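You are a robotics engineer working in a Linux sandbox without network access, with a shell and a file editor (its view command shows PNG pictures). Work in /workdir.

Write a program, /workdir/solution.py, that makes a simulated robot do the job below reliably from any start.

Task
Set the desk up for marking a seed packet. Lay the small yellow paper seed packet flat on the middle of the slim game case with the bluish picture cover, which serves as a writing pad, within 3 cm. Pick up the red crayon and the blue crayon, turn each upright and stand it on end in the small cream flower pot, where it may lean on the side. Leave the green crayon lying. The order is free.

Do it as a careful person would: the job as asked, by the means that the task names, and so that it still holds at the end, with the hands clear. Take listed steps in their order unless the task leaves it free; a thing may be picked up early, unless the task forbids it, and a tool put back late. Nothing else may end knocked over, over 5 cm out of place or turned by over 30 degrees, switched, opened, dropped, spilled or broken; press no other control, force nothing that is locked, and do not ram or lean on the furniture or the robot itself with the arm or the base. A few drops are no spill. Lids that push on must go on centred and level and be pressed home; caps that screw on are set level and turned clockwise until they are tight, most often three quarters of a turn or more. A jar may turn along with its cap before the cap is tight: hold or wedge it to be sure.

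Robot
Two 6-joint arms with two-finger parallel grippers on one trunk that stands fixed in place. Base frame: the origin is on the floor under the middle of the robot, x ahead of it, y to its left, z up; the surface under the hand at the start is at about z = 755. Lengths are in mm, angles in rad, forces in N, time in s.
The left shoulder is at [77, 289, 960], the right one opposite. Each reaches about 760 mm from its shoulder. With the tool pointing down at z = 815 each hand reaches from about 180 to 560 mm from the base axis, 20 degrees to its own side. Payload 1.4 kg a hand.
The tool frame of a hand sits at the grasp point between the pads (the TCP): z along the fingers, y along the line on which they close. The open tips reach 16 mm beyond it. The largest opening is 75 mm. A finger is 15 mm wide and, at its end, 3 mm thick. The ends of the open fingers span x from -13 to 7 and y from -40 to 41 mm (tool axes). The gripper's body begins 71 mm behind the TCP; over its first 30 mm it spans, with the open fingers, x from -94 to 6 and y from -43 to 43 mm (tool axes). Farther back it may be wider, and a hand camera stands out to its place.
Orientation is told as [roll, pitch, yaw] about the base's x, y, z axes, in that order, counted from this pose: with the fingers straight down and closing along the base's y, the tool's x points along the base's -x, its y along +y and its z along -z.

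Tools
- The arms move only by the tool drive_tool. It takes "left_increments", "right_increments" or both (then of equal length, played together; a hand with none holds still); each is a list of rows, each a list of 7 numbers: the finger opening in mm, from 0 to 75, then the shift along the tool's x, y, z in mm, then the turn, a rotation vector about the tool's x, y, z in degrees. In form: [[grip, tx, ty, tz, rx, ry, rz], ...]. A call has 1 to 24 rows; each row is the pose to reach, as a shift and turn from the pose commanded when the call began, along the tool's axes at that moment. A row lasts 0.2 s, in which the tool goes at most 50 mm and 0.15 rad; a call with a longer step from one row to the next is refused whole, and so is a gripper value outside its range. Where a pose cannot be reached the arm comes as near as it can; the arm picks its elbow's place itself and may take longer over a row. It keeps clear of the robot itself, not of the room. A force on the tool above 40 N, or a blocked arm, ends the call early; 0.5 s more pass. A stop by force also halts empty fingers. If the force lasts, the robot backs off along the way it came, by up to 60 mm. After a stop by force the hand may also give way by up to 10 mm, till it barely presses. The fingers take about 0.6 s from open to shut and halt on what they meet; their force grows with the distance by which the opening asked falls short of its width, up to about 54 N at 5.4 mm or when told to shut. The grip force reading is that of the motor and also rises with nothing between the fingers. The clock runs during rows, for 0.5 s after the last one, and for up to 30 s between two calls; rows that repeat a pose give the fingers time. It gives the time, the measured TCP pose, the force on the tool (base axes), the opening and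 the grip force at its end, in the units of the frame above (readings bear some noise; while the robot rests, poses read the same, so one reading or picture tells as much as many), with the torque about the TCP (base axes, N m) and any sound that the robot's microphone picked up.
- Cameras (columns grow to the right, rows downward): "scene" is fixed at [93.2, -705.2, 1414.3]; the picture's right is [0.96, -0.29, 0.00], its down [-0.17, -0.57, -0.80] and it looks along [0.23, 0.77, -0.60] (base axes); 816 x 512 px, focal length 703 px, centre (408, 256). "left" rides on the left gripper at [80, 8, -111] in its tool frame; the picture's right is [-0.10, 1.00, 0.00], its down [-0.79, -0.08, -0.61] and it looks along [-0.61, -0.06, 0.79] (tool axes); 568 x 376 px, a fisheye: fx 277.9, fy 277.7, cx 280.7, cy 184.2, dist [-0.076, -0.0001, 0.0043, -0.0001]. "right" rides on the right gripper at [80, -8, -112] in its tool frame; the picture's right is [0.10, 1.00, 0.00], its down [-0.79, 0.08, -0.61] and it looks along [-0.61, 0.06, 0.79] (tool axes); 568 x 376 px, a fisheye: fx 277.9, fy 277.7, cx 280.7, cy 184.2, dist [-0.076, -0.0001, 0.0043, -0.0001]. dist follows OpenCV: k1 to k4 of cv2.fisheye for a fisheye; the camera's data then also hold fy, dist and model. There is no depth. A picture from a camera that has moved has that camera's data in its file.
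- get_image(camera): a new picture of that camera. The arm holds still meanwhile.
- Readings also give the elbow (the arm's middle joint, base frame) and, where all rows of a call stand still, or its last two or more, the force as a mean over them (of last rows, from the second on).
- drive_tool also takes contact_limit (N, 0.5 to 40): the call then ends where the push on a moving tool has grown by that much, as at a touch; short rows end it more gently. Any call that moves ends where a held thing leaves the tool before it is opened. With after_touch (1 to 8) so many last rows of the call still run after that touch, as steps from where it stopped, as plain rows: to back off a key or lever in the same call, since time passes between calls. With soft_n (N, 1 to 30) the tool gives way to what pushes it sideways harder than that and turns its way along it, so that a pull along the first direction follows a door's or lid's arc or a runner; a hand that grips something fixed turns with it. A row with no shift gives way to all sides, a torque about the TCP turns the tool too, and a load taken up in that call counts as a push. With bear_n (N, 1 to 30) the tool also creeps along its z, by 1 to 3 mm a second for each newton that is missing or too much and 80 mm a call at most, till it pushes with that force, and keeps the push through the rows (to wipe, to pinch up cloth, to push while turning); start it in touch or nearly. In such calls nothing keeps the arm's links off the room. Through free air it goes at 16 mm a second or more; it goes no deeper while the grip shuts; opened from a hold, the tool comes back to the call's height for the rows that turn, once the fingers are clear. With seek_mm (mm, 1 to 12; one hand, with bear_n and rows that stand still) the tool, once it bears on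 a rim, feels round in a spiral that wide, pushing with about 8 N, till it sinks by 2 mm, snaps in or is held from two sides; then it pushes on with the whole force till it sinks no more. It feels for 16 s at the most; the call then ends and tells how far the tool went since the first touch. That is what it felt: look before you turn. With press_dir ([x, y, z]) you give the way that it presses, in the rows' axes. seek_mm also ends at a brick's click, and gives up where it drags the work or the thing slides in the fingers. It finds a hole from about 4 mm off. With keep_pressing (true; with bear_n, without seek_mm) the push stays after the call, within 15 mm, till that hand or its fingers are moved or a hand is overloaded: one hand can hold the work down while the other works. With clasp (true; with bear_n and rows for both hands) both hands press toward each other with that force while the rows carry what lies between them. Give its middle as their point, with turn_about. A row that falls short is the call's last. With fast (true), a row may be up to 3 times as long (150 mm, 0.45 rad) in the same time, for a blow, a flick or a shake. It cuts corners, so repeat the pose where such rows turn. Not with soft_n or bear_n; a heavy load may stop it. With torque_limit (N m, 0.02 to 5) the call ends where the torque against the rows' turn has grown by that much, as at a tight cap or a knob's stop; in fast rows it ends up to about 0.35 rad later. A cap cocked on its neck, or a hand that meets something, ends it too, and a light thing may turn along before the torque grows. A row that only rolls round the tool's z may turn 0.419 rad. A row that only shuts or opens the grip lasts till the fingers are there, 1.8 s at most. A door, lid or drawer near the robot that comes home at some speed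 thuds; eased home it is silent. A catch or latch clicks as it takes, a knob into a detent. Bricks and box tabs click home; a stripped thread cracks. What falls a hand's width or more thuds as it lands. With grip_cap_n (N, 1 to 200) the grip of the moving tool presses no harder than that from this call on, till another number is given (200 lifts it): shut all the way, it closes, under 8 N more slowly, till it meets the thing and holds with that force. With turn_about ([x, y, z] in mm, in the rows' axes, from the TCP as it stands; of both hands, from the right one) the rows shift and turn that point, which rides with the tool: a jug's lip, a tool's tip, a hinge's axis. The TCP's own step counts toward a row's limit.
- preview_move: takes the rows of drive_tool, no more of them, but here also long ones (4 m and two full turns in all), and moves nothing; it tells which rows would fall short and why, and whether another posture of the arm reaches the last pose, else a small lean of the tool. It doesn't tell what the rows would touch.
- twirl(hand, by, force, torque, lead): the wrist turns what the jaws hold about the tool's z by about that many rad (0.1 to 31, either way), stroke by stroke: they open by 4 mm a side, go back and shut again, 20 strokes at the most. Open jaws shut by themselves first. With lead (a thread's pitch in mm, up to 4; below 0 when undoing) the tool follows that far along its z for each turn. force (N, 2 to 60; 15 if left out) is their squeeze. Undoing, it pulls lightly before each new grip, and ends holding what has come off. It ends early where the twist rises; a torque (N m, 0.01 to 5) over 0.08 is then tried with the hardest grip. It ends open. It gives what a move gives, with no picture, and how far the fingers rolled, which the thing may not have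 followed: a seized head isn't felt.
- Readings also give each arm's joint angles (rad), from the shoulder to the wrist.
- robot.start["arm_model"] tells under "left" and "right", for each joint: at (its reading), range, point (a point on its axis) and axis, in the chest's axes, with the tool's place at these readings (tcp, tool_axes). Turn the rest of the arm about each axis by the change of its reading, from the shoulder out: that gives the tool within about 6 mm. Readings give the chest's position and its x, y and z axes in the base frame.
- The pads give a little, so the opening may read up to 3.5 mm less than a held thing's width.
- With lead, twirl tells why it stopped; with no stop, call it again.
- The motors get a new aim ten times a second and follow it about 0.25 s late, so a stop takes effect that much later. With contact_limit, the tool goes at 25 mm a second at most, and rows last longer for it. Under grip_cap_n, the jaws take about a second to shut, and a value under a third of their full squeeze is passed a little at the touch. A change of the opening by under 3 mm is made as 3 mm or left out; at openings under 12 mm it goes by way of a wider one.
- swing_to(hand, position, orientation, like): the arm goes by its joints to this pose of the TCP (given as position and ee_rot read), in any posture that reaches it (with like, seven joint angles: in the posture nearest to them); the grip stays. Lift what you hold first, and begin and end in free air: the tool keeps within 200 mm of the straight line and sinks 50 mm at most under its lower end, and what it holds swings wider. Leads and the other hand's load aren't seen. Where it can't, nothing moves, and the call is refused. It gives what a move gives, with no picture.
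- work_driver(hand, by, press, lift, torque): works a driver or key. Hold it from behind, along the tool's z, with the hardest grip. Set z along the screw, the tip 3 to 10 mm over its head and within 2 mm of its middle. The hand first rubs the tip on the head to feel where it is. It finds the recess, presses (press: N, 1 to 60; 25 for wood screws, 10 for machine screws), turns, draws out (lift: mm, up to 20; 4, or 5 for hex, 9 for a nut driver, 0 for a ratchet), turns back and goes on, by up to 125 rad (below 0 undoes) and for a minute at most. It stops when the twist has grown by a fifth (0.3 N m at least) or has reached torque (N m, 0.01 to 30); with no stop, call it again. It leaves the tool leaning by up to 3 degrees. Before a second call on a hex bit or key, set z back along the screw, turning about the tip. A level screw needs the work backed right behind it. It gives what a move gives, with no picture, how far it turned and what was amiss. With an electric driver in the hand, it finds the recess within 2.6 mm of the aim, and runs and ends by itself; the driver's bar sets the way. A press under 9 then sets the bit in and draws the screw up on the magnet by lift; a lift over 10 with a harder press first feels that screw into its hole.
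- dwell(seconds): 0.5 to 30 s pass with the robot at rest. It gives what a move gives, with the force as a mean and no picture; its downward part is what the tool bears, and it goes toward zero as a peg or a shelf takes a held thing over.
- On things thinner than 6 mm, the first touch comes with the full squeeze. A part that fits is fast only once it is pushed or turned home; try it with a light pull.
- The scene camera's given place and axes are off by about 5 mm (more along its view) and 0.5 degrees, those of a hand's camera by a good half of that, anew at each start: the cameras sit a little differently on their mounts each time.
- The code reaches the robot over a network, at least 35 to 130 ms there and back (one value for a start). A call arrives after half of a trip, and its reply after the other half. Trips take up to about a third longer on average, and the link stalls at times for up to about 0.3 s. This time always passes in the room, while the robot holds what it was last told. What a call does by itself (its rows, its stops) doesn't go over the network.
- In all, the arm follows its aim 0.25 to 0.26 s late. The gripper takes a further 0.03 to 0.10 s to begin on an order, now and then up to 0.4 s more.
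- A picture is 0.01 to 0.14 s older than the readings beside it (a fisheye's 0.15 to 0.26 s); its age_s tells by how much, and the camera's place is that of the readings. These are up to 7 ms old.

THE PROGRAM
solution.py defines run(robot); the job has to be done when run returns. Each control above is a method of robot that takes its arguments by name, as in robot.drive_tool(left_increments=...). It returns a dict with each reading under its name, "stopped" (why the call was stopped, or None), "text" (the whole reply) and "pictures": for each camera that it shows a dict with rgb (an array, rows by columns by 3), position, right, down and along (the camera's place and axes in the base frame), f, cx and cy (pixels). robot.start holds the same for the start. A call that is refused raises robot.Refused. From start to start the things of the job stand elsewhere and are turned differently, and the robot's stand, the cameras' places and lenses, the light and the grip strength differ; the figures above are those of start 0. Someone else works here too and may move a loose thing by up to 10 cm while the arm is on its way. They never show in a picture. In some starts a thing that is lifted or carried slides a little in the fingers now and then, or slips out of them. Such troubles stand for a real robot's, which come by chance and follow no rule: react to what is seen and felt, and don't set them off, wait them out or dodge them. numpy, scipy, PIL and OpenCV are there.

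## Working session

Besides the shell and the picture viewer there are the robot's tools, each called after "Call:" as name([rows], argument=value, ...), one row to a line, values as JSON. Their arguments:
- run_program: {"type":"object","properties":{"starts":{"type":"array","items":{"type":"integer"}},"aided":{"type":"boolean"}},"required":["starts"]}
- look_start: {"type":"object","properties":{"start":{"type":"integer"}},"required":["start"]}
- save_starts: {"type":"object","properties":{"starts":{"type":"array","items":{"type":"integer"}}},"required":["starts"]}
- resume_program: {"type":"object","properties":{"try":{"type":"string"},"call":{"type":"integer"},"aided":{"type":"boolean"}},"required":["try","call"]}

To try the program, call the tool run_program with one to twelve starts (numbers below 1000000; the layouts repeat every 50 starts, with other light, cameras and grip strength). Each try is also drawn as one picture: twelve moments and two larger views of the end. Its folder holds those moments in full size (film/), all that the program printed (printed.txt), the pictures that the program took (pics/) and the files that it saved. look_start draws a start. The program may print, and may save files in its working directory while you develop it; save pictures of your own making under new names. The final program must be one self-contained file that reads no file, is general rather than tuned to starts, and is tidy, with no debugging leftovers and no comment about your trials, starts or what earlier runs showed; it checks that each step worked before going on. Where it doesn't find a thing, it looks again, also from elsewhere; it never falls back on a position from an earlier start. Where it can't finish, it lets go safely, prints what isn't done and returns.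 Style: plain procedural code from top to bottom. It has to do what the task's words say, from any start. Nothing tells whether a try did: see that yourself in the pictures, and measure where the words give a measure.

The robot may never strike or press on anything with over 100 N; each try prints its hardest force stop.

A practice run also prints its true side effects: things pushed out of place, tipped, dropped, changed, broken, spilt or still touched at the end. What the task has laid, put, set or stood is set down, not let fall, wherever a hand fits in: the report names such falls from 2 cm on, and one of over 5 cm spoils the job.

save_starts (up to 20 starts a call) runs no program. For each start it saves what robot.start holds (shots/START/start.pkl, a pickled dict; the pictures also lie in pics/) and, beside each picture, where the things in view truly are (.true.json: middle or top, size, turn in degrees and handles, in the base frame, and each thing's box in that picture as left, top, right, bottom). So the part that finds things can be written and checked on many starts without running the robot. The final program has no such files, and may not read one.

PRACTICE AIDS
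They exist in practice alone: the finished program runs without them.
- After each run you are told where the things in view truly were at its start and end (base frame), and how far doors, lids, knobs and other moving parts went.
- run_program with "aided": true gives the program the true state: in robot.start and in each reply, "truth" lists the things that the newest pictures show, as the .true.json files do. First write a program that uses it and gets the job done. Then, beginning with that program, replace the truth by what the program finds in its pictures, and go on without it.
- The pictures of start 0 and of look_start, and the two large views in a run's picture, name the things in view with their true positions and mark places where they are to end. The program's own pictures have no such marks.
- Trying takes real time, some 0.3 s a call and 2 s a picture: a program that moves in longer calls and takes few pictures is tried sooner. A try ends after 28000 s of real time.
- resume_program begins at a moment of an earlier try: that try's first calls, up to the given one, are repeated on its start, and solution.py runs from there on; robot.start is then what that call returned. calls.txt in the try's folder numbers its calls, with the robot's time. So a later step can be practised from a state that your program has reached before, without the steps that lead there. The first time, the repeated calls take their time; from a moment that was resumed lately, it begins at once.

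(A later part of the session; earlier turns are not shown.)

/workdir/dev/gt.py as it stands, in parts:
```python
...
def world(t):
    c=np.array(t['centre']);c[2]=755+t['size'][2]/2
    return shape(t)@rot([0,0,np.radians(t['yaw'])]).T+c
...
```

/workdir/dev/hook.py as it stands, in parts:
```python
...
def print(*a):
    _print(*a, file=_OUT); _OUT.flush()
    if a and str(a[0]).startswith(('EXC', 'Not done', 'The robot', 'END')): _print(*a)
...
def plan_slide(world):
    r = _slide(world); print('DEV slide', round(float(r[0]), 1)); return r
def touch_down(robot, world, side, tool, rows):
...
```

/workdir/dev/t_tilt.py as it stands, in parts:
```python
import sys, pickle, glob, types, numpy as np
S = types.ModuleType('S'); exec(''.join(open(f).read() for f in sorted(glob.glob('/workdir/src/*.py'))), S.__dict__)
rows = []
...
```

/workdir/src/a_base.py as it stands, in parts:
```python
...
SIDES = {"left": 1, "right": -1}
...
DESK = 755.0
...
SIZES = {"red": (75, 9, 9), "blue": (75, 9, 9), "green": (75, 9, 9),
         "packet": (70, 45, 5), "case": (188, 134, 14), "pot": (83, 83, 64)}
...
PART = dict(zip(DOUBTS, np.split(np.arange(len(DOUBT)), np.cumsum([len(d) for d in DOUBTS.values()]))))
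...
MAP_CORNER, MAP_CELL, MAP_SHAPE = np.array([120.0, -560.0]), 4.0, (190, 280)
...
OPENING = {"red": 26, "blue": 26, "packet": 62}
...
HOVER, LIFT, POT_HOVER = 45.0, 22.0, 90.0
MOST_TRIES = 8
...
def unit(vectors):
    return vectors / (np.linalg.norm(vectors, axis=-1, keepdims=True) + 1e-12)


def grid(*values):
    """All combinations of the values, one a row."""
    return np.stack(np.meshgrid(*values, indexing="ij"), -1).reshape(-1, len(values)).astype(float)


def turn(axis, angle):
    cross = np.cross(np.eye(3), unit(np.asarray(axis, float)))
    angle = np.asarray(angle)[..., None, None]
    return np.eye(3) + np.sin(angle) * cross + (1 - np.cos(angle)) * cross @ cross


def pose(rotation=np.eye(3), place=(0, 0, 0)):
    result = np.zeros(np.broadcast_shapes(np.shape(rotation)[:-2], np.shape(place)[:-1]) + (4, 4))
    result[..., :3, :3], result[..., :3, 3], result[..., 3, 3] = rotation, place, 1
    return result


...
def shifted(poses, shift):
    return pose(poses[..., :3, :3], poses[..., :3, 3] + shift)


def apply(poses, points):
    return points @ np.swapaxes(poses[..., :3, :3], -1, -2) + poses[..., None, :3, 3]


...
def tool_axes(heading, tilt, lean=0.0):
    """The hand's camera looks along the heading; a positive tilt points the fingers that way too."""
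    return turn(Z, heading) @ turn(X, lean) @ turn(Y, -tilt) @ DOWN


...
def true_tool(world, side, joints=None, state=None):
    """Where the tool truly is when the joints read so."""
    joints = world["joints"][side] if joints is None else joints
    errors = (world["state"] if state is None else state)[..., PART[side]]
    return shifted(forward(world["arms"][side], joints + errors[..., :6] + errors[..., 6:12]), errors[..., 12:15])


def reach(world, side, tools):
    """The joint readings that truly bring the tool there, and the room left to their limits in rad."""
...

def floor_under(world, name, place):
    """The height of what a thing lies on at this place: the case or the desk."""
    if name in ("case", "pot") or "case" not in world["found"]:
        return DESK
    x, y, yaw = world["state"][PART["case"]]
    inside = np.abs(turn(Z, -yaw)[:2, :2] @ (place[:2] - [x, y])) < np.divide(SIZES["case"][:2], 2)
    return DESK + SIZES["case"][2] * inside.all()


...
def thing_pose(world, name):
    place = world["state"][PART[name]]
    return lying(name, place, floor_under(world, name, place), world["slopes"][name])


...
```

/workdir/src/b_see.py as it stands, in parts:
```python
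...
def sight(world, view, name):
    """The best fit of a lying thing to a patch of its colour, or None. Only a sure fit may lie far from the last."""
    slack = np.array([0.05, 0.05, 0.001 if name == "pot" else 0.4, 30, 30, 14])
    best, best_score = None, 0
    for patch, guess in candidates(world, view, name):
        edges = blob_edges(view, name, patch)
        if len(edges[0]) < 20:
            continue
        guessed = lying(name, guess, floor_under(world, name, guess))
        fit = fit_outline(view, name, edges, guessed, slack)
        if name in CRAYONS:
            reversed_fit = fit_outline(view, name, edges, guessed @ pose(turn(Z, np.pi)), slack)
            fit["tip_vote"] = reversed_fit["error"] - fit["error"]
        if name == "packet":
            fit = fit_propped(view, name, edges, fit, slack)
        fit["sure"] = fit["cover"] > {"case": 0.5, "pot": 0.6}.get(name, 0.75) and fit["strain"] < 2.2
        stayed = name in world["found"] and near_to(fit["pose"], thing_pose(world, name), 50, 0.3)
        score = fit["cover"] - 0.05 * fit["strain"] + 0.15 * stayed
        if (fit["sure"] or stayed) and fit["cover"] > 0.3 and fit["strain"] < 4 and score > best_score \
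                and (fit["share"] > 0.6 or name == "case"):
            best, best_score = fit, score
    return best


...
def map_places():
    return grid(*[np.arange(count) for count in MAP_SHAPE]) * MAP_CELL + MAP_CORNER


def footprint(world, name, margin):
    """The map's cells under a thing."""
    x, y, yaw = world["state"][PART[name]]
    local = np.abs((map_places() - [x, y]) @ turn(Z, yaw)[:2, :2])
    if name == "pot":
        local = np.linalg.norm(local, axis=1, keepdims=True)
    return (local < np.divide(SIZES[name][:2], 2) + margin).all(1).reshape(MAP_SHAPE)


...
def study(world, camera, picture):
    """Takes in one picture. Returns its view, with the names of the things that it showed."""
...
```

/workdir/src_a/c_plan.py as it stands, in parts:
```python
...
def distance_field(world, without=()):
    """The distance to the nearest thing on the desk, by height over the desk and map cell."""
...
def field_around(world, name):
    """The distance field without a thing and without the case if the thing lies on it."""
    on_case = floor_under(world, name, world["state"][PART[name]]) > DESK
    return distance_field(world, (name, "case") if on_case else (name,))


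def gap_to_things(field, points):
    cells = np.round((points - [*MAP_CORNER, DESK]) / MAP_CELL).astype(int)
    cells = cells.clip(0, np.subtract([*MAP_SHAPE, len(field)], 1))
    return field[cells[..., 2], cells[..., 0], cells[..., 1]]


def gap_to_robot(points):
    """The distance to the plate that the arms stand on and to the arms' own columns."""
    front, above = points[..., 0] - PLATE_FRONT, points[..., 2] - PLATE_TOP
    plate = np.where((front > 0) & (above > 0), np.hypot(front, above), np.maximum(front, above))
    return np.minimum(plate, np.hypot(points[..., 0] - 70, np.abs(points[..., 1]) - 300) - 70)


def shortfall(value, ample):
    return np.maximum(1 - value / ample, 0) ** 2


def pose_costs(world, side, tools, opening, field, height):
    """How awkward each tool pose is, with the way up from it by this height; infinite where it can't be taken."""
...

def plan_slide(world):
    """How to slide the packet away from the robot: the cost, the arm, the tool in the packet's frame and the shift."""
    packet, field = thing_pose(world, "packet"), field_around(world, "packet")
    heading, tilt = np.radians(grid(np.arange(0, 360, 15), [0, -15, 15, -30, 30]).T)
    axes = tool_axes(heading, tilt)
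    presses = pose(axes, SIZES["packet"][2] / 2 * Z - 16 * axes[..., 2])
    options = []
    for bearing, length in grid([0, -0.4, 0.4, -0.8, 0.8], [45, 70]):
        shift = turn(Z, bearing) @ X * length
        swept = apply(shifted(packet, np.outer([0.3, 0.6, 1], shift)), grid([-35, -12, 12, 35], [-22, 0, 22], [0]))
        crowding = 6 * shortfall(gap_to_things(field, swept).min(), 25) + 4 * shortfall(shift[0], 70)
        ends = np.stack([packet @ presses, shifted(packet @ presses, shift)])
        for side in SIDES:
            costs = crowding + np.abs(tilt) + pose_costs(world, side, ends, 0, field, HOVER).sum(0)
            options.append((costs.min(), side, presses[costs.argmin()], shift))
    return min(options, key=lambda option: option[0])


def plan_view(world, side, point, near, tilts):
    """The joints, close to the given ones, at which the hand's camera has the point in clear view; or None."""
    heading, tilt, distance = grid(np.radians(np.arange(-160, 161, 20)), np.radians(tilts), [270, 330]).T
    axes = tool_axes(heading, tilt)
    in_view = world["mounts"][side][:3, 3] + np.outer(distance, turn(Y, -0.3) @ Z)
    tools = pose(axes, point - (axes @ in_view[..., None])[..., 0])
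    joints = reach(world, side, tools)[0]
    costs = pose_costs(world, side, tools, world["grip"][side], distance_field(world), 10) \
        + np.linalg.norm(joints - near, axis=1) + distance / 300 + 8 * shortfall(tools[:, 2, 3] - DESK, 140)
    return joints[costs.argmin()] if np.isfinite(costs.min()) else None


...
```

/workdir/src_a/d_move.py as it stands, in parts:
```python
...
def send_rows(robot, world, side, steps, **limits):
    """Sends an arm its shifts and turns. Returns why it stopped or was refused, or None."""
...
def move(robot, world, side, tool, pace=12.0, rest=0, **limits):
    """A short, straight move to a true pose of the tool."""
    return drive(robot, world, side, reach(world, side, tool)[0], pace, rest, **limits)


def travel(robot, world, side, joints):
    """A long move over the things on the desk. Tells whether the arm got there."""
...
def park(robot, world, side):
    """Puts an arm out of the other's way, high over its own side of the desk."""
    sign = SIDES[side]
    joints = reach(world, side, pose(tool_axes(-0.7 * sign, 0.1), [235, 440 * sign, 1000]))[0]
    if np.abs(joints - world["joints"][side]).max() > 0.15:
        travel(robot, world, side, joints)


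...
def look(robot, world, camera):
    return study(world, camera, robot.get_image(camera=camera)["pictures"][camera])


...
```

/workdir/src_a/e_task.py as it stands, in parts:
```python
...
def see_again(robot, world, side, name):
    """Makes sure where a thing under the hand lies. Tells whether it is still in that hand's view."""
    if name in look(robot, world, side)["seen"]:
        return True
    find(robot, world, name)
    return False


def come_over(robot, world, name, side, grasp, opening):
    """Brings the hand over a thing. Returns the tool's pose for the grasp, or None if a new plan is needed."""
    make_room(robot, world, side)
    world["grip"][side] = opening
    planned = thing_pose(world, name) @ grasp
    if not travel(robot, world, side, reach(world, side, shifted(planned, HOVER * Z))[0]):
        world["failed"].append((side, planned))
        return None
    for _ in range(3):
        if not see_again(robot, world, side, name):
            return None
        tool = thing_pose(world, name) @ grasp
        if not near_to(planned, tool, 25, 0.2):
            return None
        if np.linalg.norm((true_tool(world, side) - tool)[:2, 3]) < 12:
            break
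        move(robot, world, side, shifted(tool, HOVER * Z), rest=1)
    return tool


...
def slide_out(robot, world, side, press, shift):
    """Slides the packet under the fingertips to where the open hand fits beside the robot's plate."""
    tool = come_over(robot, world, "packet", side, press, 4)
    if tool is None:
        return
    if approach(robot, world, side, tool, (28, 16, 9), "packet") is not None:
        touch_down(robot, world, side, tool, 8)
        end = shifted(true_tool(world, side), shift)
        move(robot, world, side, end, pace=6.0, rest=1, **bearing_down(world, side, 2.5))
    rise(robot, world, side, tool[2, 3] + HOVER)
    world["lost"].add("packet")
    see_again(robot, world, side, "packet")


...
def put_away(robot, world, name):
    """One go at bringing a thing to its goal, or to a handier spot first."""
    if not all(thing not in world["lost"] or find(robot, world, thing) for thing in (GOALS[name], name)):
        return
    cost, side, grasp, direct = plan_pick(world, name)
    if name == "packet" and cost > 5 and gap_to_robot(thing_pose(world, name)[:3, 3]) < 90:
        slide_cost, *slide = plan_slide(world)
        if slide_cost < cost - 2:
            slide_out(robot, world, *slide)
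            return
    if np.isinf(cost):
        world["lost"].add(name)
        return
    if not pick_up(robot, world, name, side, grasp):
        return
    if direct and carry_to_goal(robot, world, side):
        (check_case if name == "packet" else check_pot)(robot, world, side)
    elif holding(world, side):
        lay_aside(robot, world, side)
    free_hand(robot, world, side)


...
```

```bash
cd /workdir && cat > dev/sub.py <<'EOF'
A, B, C, D, E = ['/workdir/src/' + n for n in ('a_base.py', 'b_see.py', 'c_plan.py', 'd_move.py', 'e_task.py')]
def sub(path, old, new):
    s = open(path).read()
    assert s.count(old) == 1, (path, old, s.count(old))
    open(path, 'w').write(s.replace(old, new))
EOF
cd dev && python3 - <<'EOF'
from sub import *
sub(A, '''def floor_under(world, name, place):
    """The height of what a thing lies on at this place: the case or the desk."""
    if name in ("case", "pot") or "case" not in world["found"]:
        return DESK
    x, y, yaw = world["state"][PART["case"]]
    inside = np.abs(turn(Z, -yaw)[:2, :2] @ (place[:2] - [x, y])) < np.divide(SIZES["case"][:2], 2)
    return DESK + SIZES["case"][2] * inside.all()
''', '''def outside(world, name, places):
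    """How far each place lies outside a thing's outline on the desk; below zero if it is inside."""
    x, y, yaw = world["state"][PART[name]]
    local = np.abs((places[..., :2] - [x, y]) @ turn(Z, yaw)[:2, :2])
    if name == "pot":
        local = np.linalg.norm(local, axis=-1, keepdims=True)
    return (local - np.divide(SIZES[name][:2], 2)).max(-1)


def floor_under(world, name, place):
    """The height of what a thing lies on at this place: the case or the desk."""
    on_case = name not in ("case", "pot") and "case" in world["found"] and outside(world, "case", place) < 0
    return DESK + SIZES["case"][2] * on_case
''')
sub(B, '''    x, y, yaw = world["state"][PART[name]]
    local = np.abs((map_places() - [x, y]) @ turn(Z, yaw)[:2, :2])
    if name == "pot":
        local = np.linalg.norm(local, axis=1, keepdims=True)
    return (local < np.divide(SIZES[name][:2], 2) + margin).all(1).reshape(MAP_SHAPE)
''', '''    return outside(world, name, map_places()).reshape(MAP_SHAPE) < margin
''')
sub(B, '''        if name == "packet":
            fit = fit_propped''', '''        if name == "packet" and any(-12 < outside(world, other, guess) < 50 for other in world["found"] - {name}):
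            fit = fit_propped''')
sub(C, '''    on_case = floor_under(world, name, world["state"][PART[name]]) > DESK
''', '''    on_case = floor_under(world, name, world["state"][PART[name]]) > DESK and not world["slopes"][name].any()
''')
s = open(C).read()
old = s[s.index('def plan_slide(world):'):s.index('def plan_view(')]
sub(C, old, '''def packet_gap(field, packets):
    """How near the packet comes to other things in any of these poses."""
    return gap_to_things(field, apply(packets, grid([-35, -12, 12, 35], [-22, 0, 22], [0]))).min()


def is_cramped(world):
    """Tells whether the packet lies close to the robot's plate or to another thing."""
    packet = thing_pose(world, "packet")
    return gap_to_robot(packet[:3, 3]) < 90 or packet_gap(field_around(world, "packet"), packet) < 16


def plan_slide(world):
    """How to slide the packet into the open: the cost, the arm, the tool in the packet's frame and the shift.

    A packet that leans on something is pressed on its lower half.
    """
    packet, field = thing_pose(world, "packet"), field_around(world, "packet")
    heading, tilt = np.radians(grid(np.arange(0, 360, 15), [0, -15, 15, -30, 30]).T)
    axes, normal = tool_axes(heading, tilt), packet[:3, 2]
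    spot = packet[:3, 3] + SIZES["packet"][2] / 2 * normal + 9 * unit(np.cross(world["slopes"]["packet"], normal))
    presses = pose(axes, spot - 16 * axes[..., 2])
    starts = {side: np.abs(tilt) + pose_costs(world, side, presses, 0, field, HOVER) for side in SIDES}
    options = []
    for bearing, length in grid(np.arange(16) * np.pi / 8, [45, 70]):
        shift = turn(Z, bearing) @ X * length
        way = shifted(packet, np.outer([0.3, 0.6, 1], shift))
        crowding = 6 * shortfall(packet_gap(field, way), 25) + 3 * shortfall(packet_gap(field, way[-1]), 36) \\
            + 8 * shortfall(gap_to_robot(way[-1, :3, 3]), 140) + length / 250
        for side in SIDES:
            costs = crowding + starts[side] + pose_costs(world, side, shifted(presses, shift), 0, field, HOVER)
            options.append((costs.min(), side, np.linalg.inv(packet) @ presses[costs.argmin()], shift))
    return min(options, key=lambda option: option[0])


''')
sub(E, '''    """Slides the packet under the fingertips to where the open hand fits beside the robot's plate."""''',
       '''    """Slides the packet under the fingertips to where it lies flat and the open hand fits around it."""''')
sub(E, '''    if name == "packet" and cost > 5 and gap_to_robot(thing_pose(world, name)[:3, 3]) < 90:
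''', '''    if name == "packet" and world["slopes"][name].any():
        cost = np.inf
    if name == "packet" and cost > 5 and is_cramped(world):
''')
sub(E, '''    if not travel(robot, world, side, reach(world, side, shifted(planned, HOVER * Z))[0]):
        world["failed"].append((side, planned))
        return None
    for _ in range(3):
        if not see_again(robot, world, side, name):
            return None
''', '''    arrived = travel(robot, world, side, reach(world, side, shifted(planned, HOVER * Z))[0])
    for _ in range(3):
        if not arrived or not see_again(robot, world, side, name):
            world["failed"].append((side, planned))
            return None
''')
EOF
cd .. && cat > dev/drop.py <<'EOF'

# ======== practice only: drops a thing on the case's edge, several times, to try the recovery
WHAT = __WHAT__
_carry, _left, _ST = carry_to_goal, left_to_do, {'due': False}
def left_to_do(world):
    return [n for n in _left(world) if n == _ST['name']]
def carry_to_goal(robot, world, side):
    if not _ST['due']:
        return _carry(robot, world, side)
    name, rng = world['held'], _ST['rng']
    case = thing_pose(world, 'case'); field = distance_field(world, ('case', name))
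    for _ in range(3000):
        p = rng.uniform([-140, -110, 0], [140, 110, 0]); q = apply(case, p[None])[0]
        if not __LO__ < outside(world, 'case', q) < __HI__ or q[0] > case[0, 3] + 30: continue
        thing = pose(turn(Z, rng.uniform(0, 6.3)), [q[0], q[1], DESK + 36])
        if gap_to_things(field, np.array([q[0], q[1], DESK])) < 55: continue
        tool = thing @ np.linalg.inv(world['in_hand'])
        if pose_costs(world, side, tool[None], OPENING[name], field, HOVER)[0] < 1.5: break
    else:
        print('DEV no drop spot'); _ST['due'] = False; return _carry(robot, world, side)
    _ST['due'] = False
    travel(robot, world, side, reach(world, side, tool)[0])
    print('DEV inject drop', name, 'outside', round(float(outside(world, 'case', q))))
    world['grip'][side] = OPENING[name]; send_rows(robot, world, side, np.zeros((2, 6)))
    move(robot, world, side, shifted(true_tool(world, side), 30 * Z))
    return False
def do_job(robot, world):
    for camera in ("scene", *SIDES):
        study(world, camera, robot.start["pictures"][camera])
    for side in SIDES:
        park(robot, world, side)
    look(robot, world, "scene")
    _ST['rng'] = np.random.default_rng(int(abs(world['state'][0]) * 1e7))
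    for name in WHAT:
        _ST.update(name=name, due=True); world['laid'] = False; world['tries'][name] = 0
        while left_to_do(world) and world['tries'][name] < MOST_TRIES:
            world['tries'][name] += 1
            put_away(robot, world, name)
        print('DEV result', name, 'FAILED' if left_to_do(world) else 'ok', world['tries'][name])
EOF
cat > dev/build_drop.sh <<'EOF'
cd /workdir; (cat src/*.py dev/hook.py; sed "s/__WHAT__/$1/; s/__LO__/$2/; s/__HI__/$3/" dev/drop.py) > solution.py; python3 -m py_compile solution.py && wc -l solution.py
EOF
sed -i "s/r = _slide(world); print('DEV slide', round(float(r\[0\]), 1)); return r/r = _slide(world); print('DEV slide', round(float(r[0]), 1), 'slope', round(float(np.degrees(np.linalg.norm(world['slopes']['packet'])))), r[3][:2]); return r/; s/lab = ' '.join(f\"{n\[:3\]}{x\['cover'\]:.2f}/lab = ' '.join(f\"{n[:3]}{x['cover']:.2f}{'^%.0f' % np.degrees(np.linalg.norm(x['slope'])) if x['slope'].any() else ''}/" dev/hook.py && grep -n "slope" dev/hook.py | cut -c1-170; sh dev/build_drop.sh "['packet']*3" 2 30
```

```text
26:    r = _slide(world); print('DEV slide', round(float(r[0]), 1), 'slope', round(float(np.degrees(np.linalg.norm(world['slopes']['packet'])))), r[3][:2]); return r
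36:    lab = ' '.join(f"{n[:3]}{x['cover']:.2f}{'^%.0f' % np.degrees(np.linalg.norm(x['slope'])) if x['slope'].any() else ''}{'' if n in v['seen'] else 'X'}" for n, x in 
1409 solution.py
```

Call:
run_program(starts=[98,91,92,94], aided=true)

```text
start 98: the program ran to its end; ended at 328 s after 231 calls; force stops 0; side effects: none; picture: runs/021_start98/film.png
truly, at the start (base frame, mm): seed packet middle [280.0, -119.0, 757.0], turned -70.0 degrees; game case middle [519.0, -80.0, 762.0], turned 175.0 degrees; crayon middle [309.0, 155.0, 759.0], turned -83.0 degrees; old pot top [629.0, 104.0, 759.0], turned -168.0 degrees; crayon middle [362.0, 70.0, 759.0], turned 68.0 degrees; crayon middle [372.0, 230.0, 759.0], turned -180.0 degrees; blank photo card middle [350.0, -220.0, 755.0], turned -90.0 degrees; blank photo card middle [350.0, -310.0, 755.0], turned -90.0 degrees; small sponge middle [290.0, 420.0, 771.0]; flower pot middle [629.0, 104.0, 787.0], turned -168.0 degrees; photo printer power button middle [660.0, -215.0, 822.0], slid to -0.0 (shut 0.0, open 2.0)
truly, at the end (base frame, mm): 
truly, parts that move: photo printer power button slides from 0 (shut) to 2 (open) mm: -0 at the start, -0 to -0 on the way, -0 at the end; printer ribbon lid turns from 0 (shut) to 100 (open) degrees: -0 at the start, -0 to -0 on the way, -0 at the end; photo printer print button slides from 0 (shut) to 2 (open) mm: -0 at the start, -0 to -0 on the way, -0 at the end
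END {'red': 0, 'blue': 0, 'packet': 5} failed 0 cpu 30

start 91: the program ran to its end; ended at 401 s after 265 calls; force stops 0; side effects: none; picture: runs/021_start91/film.png
truly, at the start (base frame, mm): seed packet middle [262.0, -195.0, 757.0], turned 73.0 degrees; game case middle [417.0, -116.0, 762.0], turned 179.0 degrees; crayon middle [287.0, 34.0, 759.0], turned 160.0 degrees; old pot top [485.0, 14.0, 759.0], turned 180.0 degrees; crayon middle [206.0, 89.0, 759.0], turned 140.0 degrees; crayon middle [273.0, 180.0, 759.0], turned 180.0 degrees; blank photo card middle [250.0, -270.0, 755.0], turned -90.0 degrees; flower pot middle [485.0, 14.0, 787.0], turned 180.0 degrees; blank photo card middle [250.0, -360.0, 755.0], turned -90.0 degrees; photo printer power button middle [560.0, -265.0, 822.0], slid to -0.0 (shut 0.0, open 2.0); photo printer middle [545.0, -350.0, 787.0], turned -90.0 degrees; photo printer print button middle [560.0, -435.0, 822.0], slid to -0.0 (shut 0.0, open 2.0); printer ribbon lid middle [624.0, -350.0, 831.0], turned to -0.0 degrees (shut 0.0, open 100.0); small sponge middle [190.0, 370.0, 771.0]; used ribbon cartridge middle [622.0, -350.0, 810.0], turned -90.0 degrees; photo printer plug middle [738.0, -350.0, 865.0], turned -90.0 degrees
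truly, at the end (base frame, mm): seed packet middle [296.0, -90.0, 757.0], turned -125.0 degrees; game case middle [429.0, -118.0, 762.0], turned 178.0 degrees; crayon middle [287.0, 34.0, 759.0], turned 160.0 degrees; old pot top [485.0, 14.0, 759.0], turned 180.0 degrees; crayon middle [206.0, 89.0, 759.0], turned 140.0 degrees; small sponge middle [190.0, 370.0, 771.0]; blank photo card middle [250.0, -360.0, 755.0], turned -90.0 degrees; blank photo card middle [250.0, -270.0, 755.0], turned -90.0 degrees; expired card middle [250.0, -610.0, 755.0], turned -90.0 degrees; crayon middle [273.0, 180.0, 759.0], turned 180.0 degrees; photo printer print button middle [560.0, -435.0, 822.0], slid to -0.0 (shut 0.0, open 2.0); expired card middle [250.0, -700.0, 755.0], turned -82.0 degrees; desk lamp middle [511.0, 630.0, 983.0], turned -90.0 degrees; photo printer power button middle [560.0, -265.0, 822.0], slid to -0.0 (shut 0.0, open 2.0); photo printer middle [545.0, -350.0, 787.0], turned -90.0 degrees; printer ribbon lid middle [624.0, -350.0, 831.0], turned to -0.0 degrees (shut 0.0, open 100.0)
truly, parts that move: photo printer power button slides from 0 (shut) to 2 (open) mm: -0 at the start, -0 to -0 on the way, -0 at the end; photo printer print button slides from 0 (shut) to 2 (open) mm: -0 at the start, -0 to -0 on the way, -0 at the end; printer ribbon lid turns from 0 (shut) to 100 (open) degrees: -0 at the start, -0 to -0 on the way, -0 at the end; desk lamp switch slides from 0 (shut) to 2 (open) mm: -0 at the start, -0 to -0 on the way, -0 at the end
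Not done: the seed packet isn't on the middle of the game case.
END {'red': 0, 'blue': 0, 'packet': 8} failed 5 cpu 48

start 92: the program ran to its end; ended at 435 s after 253 calls; force stops 0; side effects: chest seeds item doesn't lie flat; seed packet was let fall 3 cm into its place; picture: runs/021_start92/film.png
truly, at the start (base frame, mm): seed packet middle [373.0, -101.0, 757.0], turned 167.0 degrees; game case middle [548.0, 5.0, 762.0], turned 84.0 degrees; crayon middle [268.0, 27.0, 759.0], turned 43.0 degrees; old pot top [447.0, 184.0, 759.0], turned -21.0 degrees; crayon middle [352.0, 4.0, 759.0], turned -85.0 degrees; blank photo card middle [300.0, -270.0, 755.0], turned -90.0 degrees; crayon middle [323.0, 180.0, 759.0], turned 180.0 degrees; flower pot middle [447.0, 184.0, 787.0], turned -21.0 degrees; blank photo card middle [300.0, -360.0, 755.0], turned -90.0 degrees; photo printer power button middle [610.0, -265.0, 822.0], slid to -0.0 (shut 0.0, open 2.0); small sponge middle [240.0, 370.0, 771.0]; photo printer middle [595.0, -350.0, 787.0], turned -90.0 degrees; printer ribbon lid middle [674.0, -350.0, 831.0], turned to -0.0 degrees (shut 0.0, open 100.0); photo printer print button middle [610.0, -435.0, 822.0], slid to -0.0 (shut 0.0, open 2.0); used ribbon cartridge middle [672.0, -350.0, 810.0], turned -90.0 degrees
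truly, at the end (base frame, mm): seed packet middle [560.0, 131.0, 765.0], turned -29.0 degrees; game case middle [553.0, 9.0, 762.0], turned 84.0 degrees; crayon middle [268.0, 27.0, 759.0], turned 43.0 degrees; old pot top [447.0, 184.0, 759.0], turned -21.0 degrees; crayon middle [352.0, 4.0, 759.0], turned -85.0 degrees; small sponge middle [240.0, 370.0, 771.0]; blank photo card middle [300.0, -360.0, 755.0], turned -90.0 degrees; blank photo card middle [300.0, -270.0, 755.0], turned -90.0 degrees; expired card middle [300.0, -610.0, 755.0], turned -90.0 degrees; expired card middle [300.0, -700.0, 755.0], turned -82.0 degrees; crayon middle [323.0, 180.0, 759.0], turned 180.0 degrees; flower pot middle [447.0, 184.0, 787.0], turned -21.0 degrees; photo printer print button middle [610.0, -435.0, 822.0], slid to -0.0 (shut 0.0, open 2.0); expired card middle [300.0, -790.0, 755.0], turned -74.0 degrees; desk lamp middle [561.0, 630.0, 983.0], turned -90.0 degrees
truly, parts that move: photo printer power button slides from 0 (shut) to 2 (open) mm: -0 at the start, -0 to -0 on the way, -0 at the end; printer ribbon lid turns from 0 (shut) to 100 (open) degrees: -0 at the start, -0 to -0 on the way, -0 at the end; photo printer print button slides from 0 (shut) to 2 (open) mm: -0 at the start, -0 to -0 on the way, -0 at the end; desk lamp switch slides from 0 (shut) to 2 (open) mm: -0 at the start, -0 to -0 on the way, -0 at the end
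Not done: the seed packet isn't on the middle of the game case.
END {'red': 0, 'blue': 0, 'packet': 8} failed 9 cpu 42

start 94: the program ran to its end; ended at 544 s after 279 calls; force stops 0; side effects: chest seeds item doesn't lie flat; seed packet was let fall 3 cm into its place; picture: runs/021_start94/film.png
truly, at the start (base frame, mm): seed packet middle [303.0, -171.0, 757.0], turned 168.0 degrees; game case middle [578.0, -98.0, 762.0], turned -6.0 degrees; crayon middle [381.0, -69.0, 759.0], turned 93.0 degrees; old pot top [438.0, 74.0, 759.0], turned 37.0 degrees; crayon middle [323.0, 81.0, 759.0], turned -99.0 degrees; crayon middle [273.0, 180.0, 759.0], turned 180.0 degrees; flower pot middle [438.0, 74.0, 787.0], turned 37.0 degrees; blank photo card middle [250.0, -270.0, 755.0], turned -90.0 degrees; blank photo card middle [250.0, -360.0, 755.0], turned -90.0 degrees; photo printer power button middle [560.0, -265.0, 822.0], slid to -0.0 (shut 0.0, open 2.0); small sponge middle [190.0, 370.0, 771.0]; photo printer middle [545.0, -350.0, 787.0], turned -90.0 degrees; photo printer print button middle [560.0, -435.0, 822.0], slid to -0.0 (shut 0.0, open 2.0); printer ribbon lid middle [624.0, -350.0, 831.0], turned to -0.0 degrees (shut 0.0, open 100.0); used ribbon cartridge middle [622.0, -350.0, 810.0], turned -90.0 degrees
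truly, at the end (base frame, mm): seed packet middle [462.0, -70.0, 766.0], turned -104.0 degrees; game case middle [572.0, -103.0, 762.0], turned -5.0 degrees; crayon middle [381.0, -69.0, 759.0], turned 93.0 degrees; old pot top [438.0, 74.0, 759.0], turned 37.0 degrees; crayon middle [323.0, 81.0, 759.0], turned -99.0 degrees; small sponge middle [190.0, 370.0, 771.0]; blank photo card middle [250.0, -360.0, 755.0], turned -90.0 degrees; blank photo card middle [250.0, -270.0, 755.0], turned -90.0 degrees; expired card middle [250.0, -610.0, 755.0], turned -90.0 degrees; expired card middle [250.0, -700.0, 755.0], turned -82.0 degrees; crayon middle [273.0, 180.0, 759.0], turned 180.0 degrees; photo printer print button middle [560.0, -435.0, 822.0], slid to -0.0 (shut 0.0, open 2.0); desk lamp middle [511.0, 630.0, 983.0], turned -90.0 degrees; photo printer power button middle [560.0, -265.0, 822.0], slid to -0.0 (shut 0.0, open 2.0); photo printer middle [545.0, -350.0, 787.0], turned -90.0 degrees; printer ribbon lid middle [624.0, -350.0, 831.0], turned to -0.0 degrees (shut 0.0, open 100.0)
truly, parts that move: photo printer power button slides from 0 (shut) to 2 (open) mm: -0 at the start, -0 to -0 on the way, -0 at the end; photo printer print button slides from 0 (shut) to 2 (open) mm: -0 at the start, -0 to -0 on the way, -0 at the end; printer ribbon lid turns from 0 (shut) to 100 (open) degrees: -0 at the start, -0 to -0 on the way, -0 at the end; desk lamp switch slides from 0 (shut) to 2 (open) mm: -0 at the start, -0 to -0 on the way, -0 at the end
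Not done: the seed packet isn't on the middle of the game case.
END {'red': 0, 'blue': 0, 'packet': 8} failed 5 cpu 54
```

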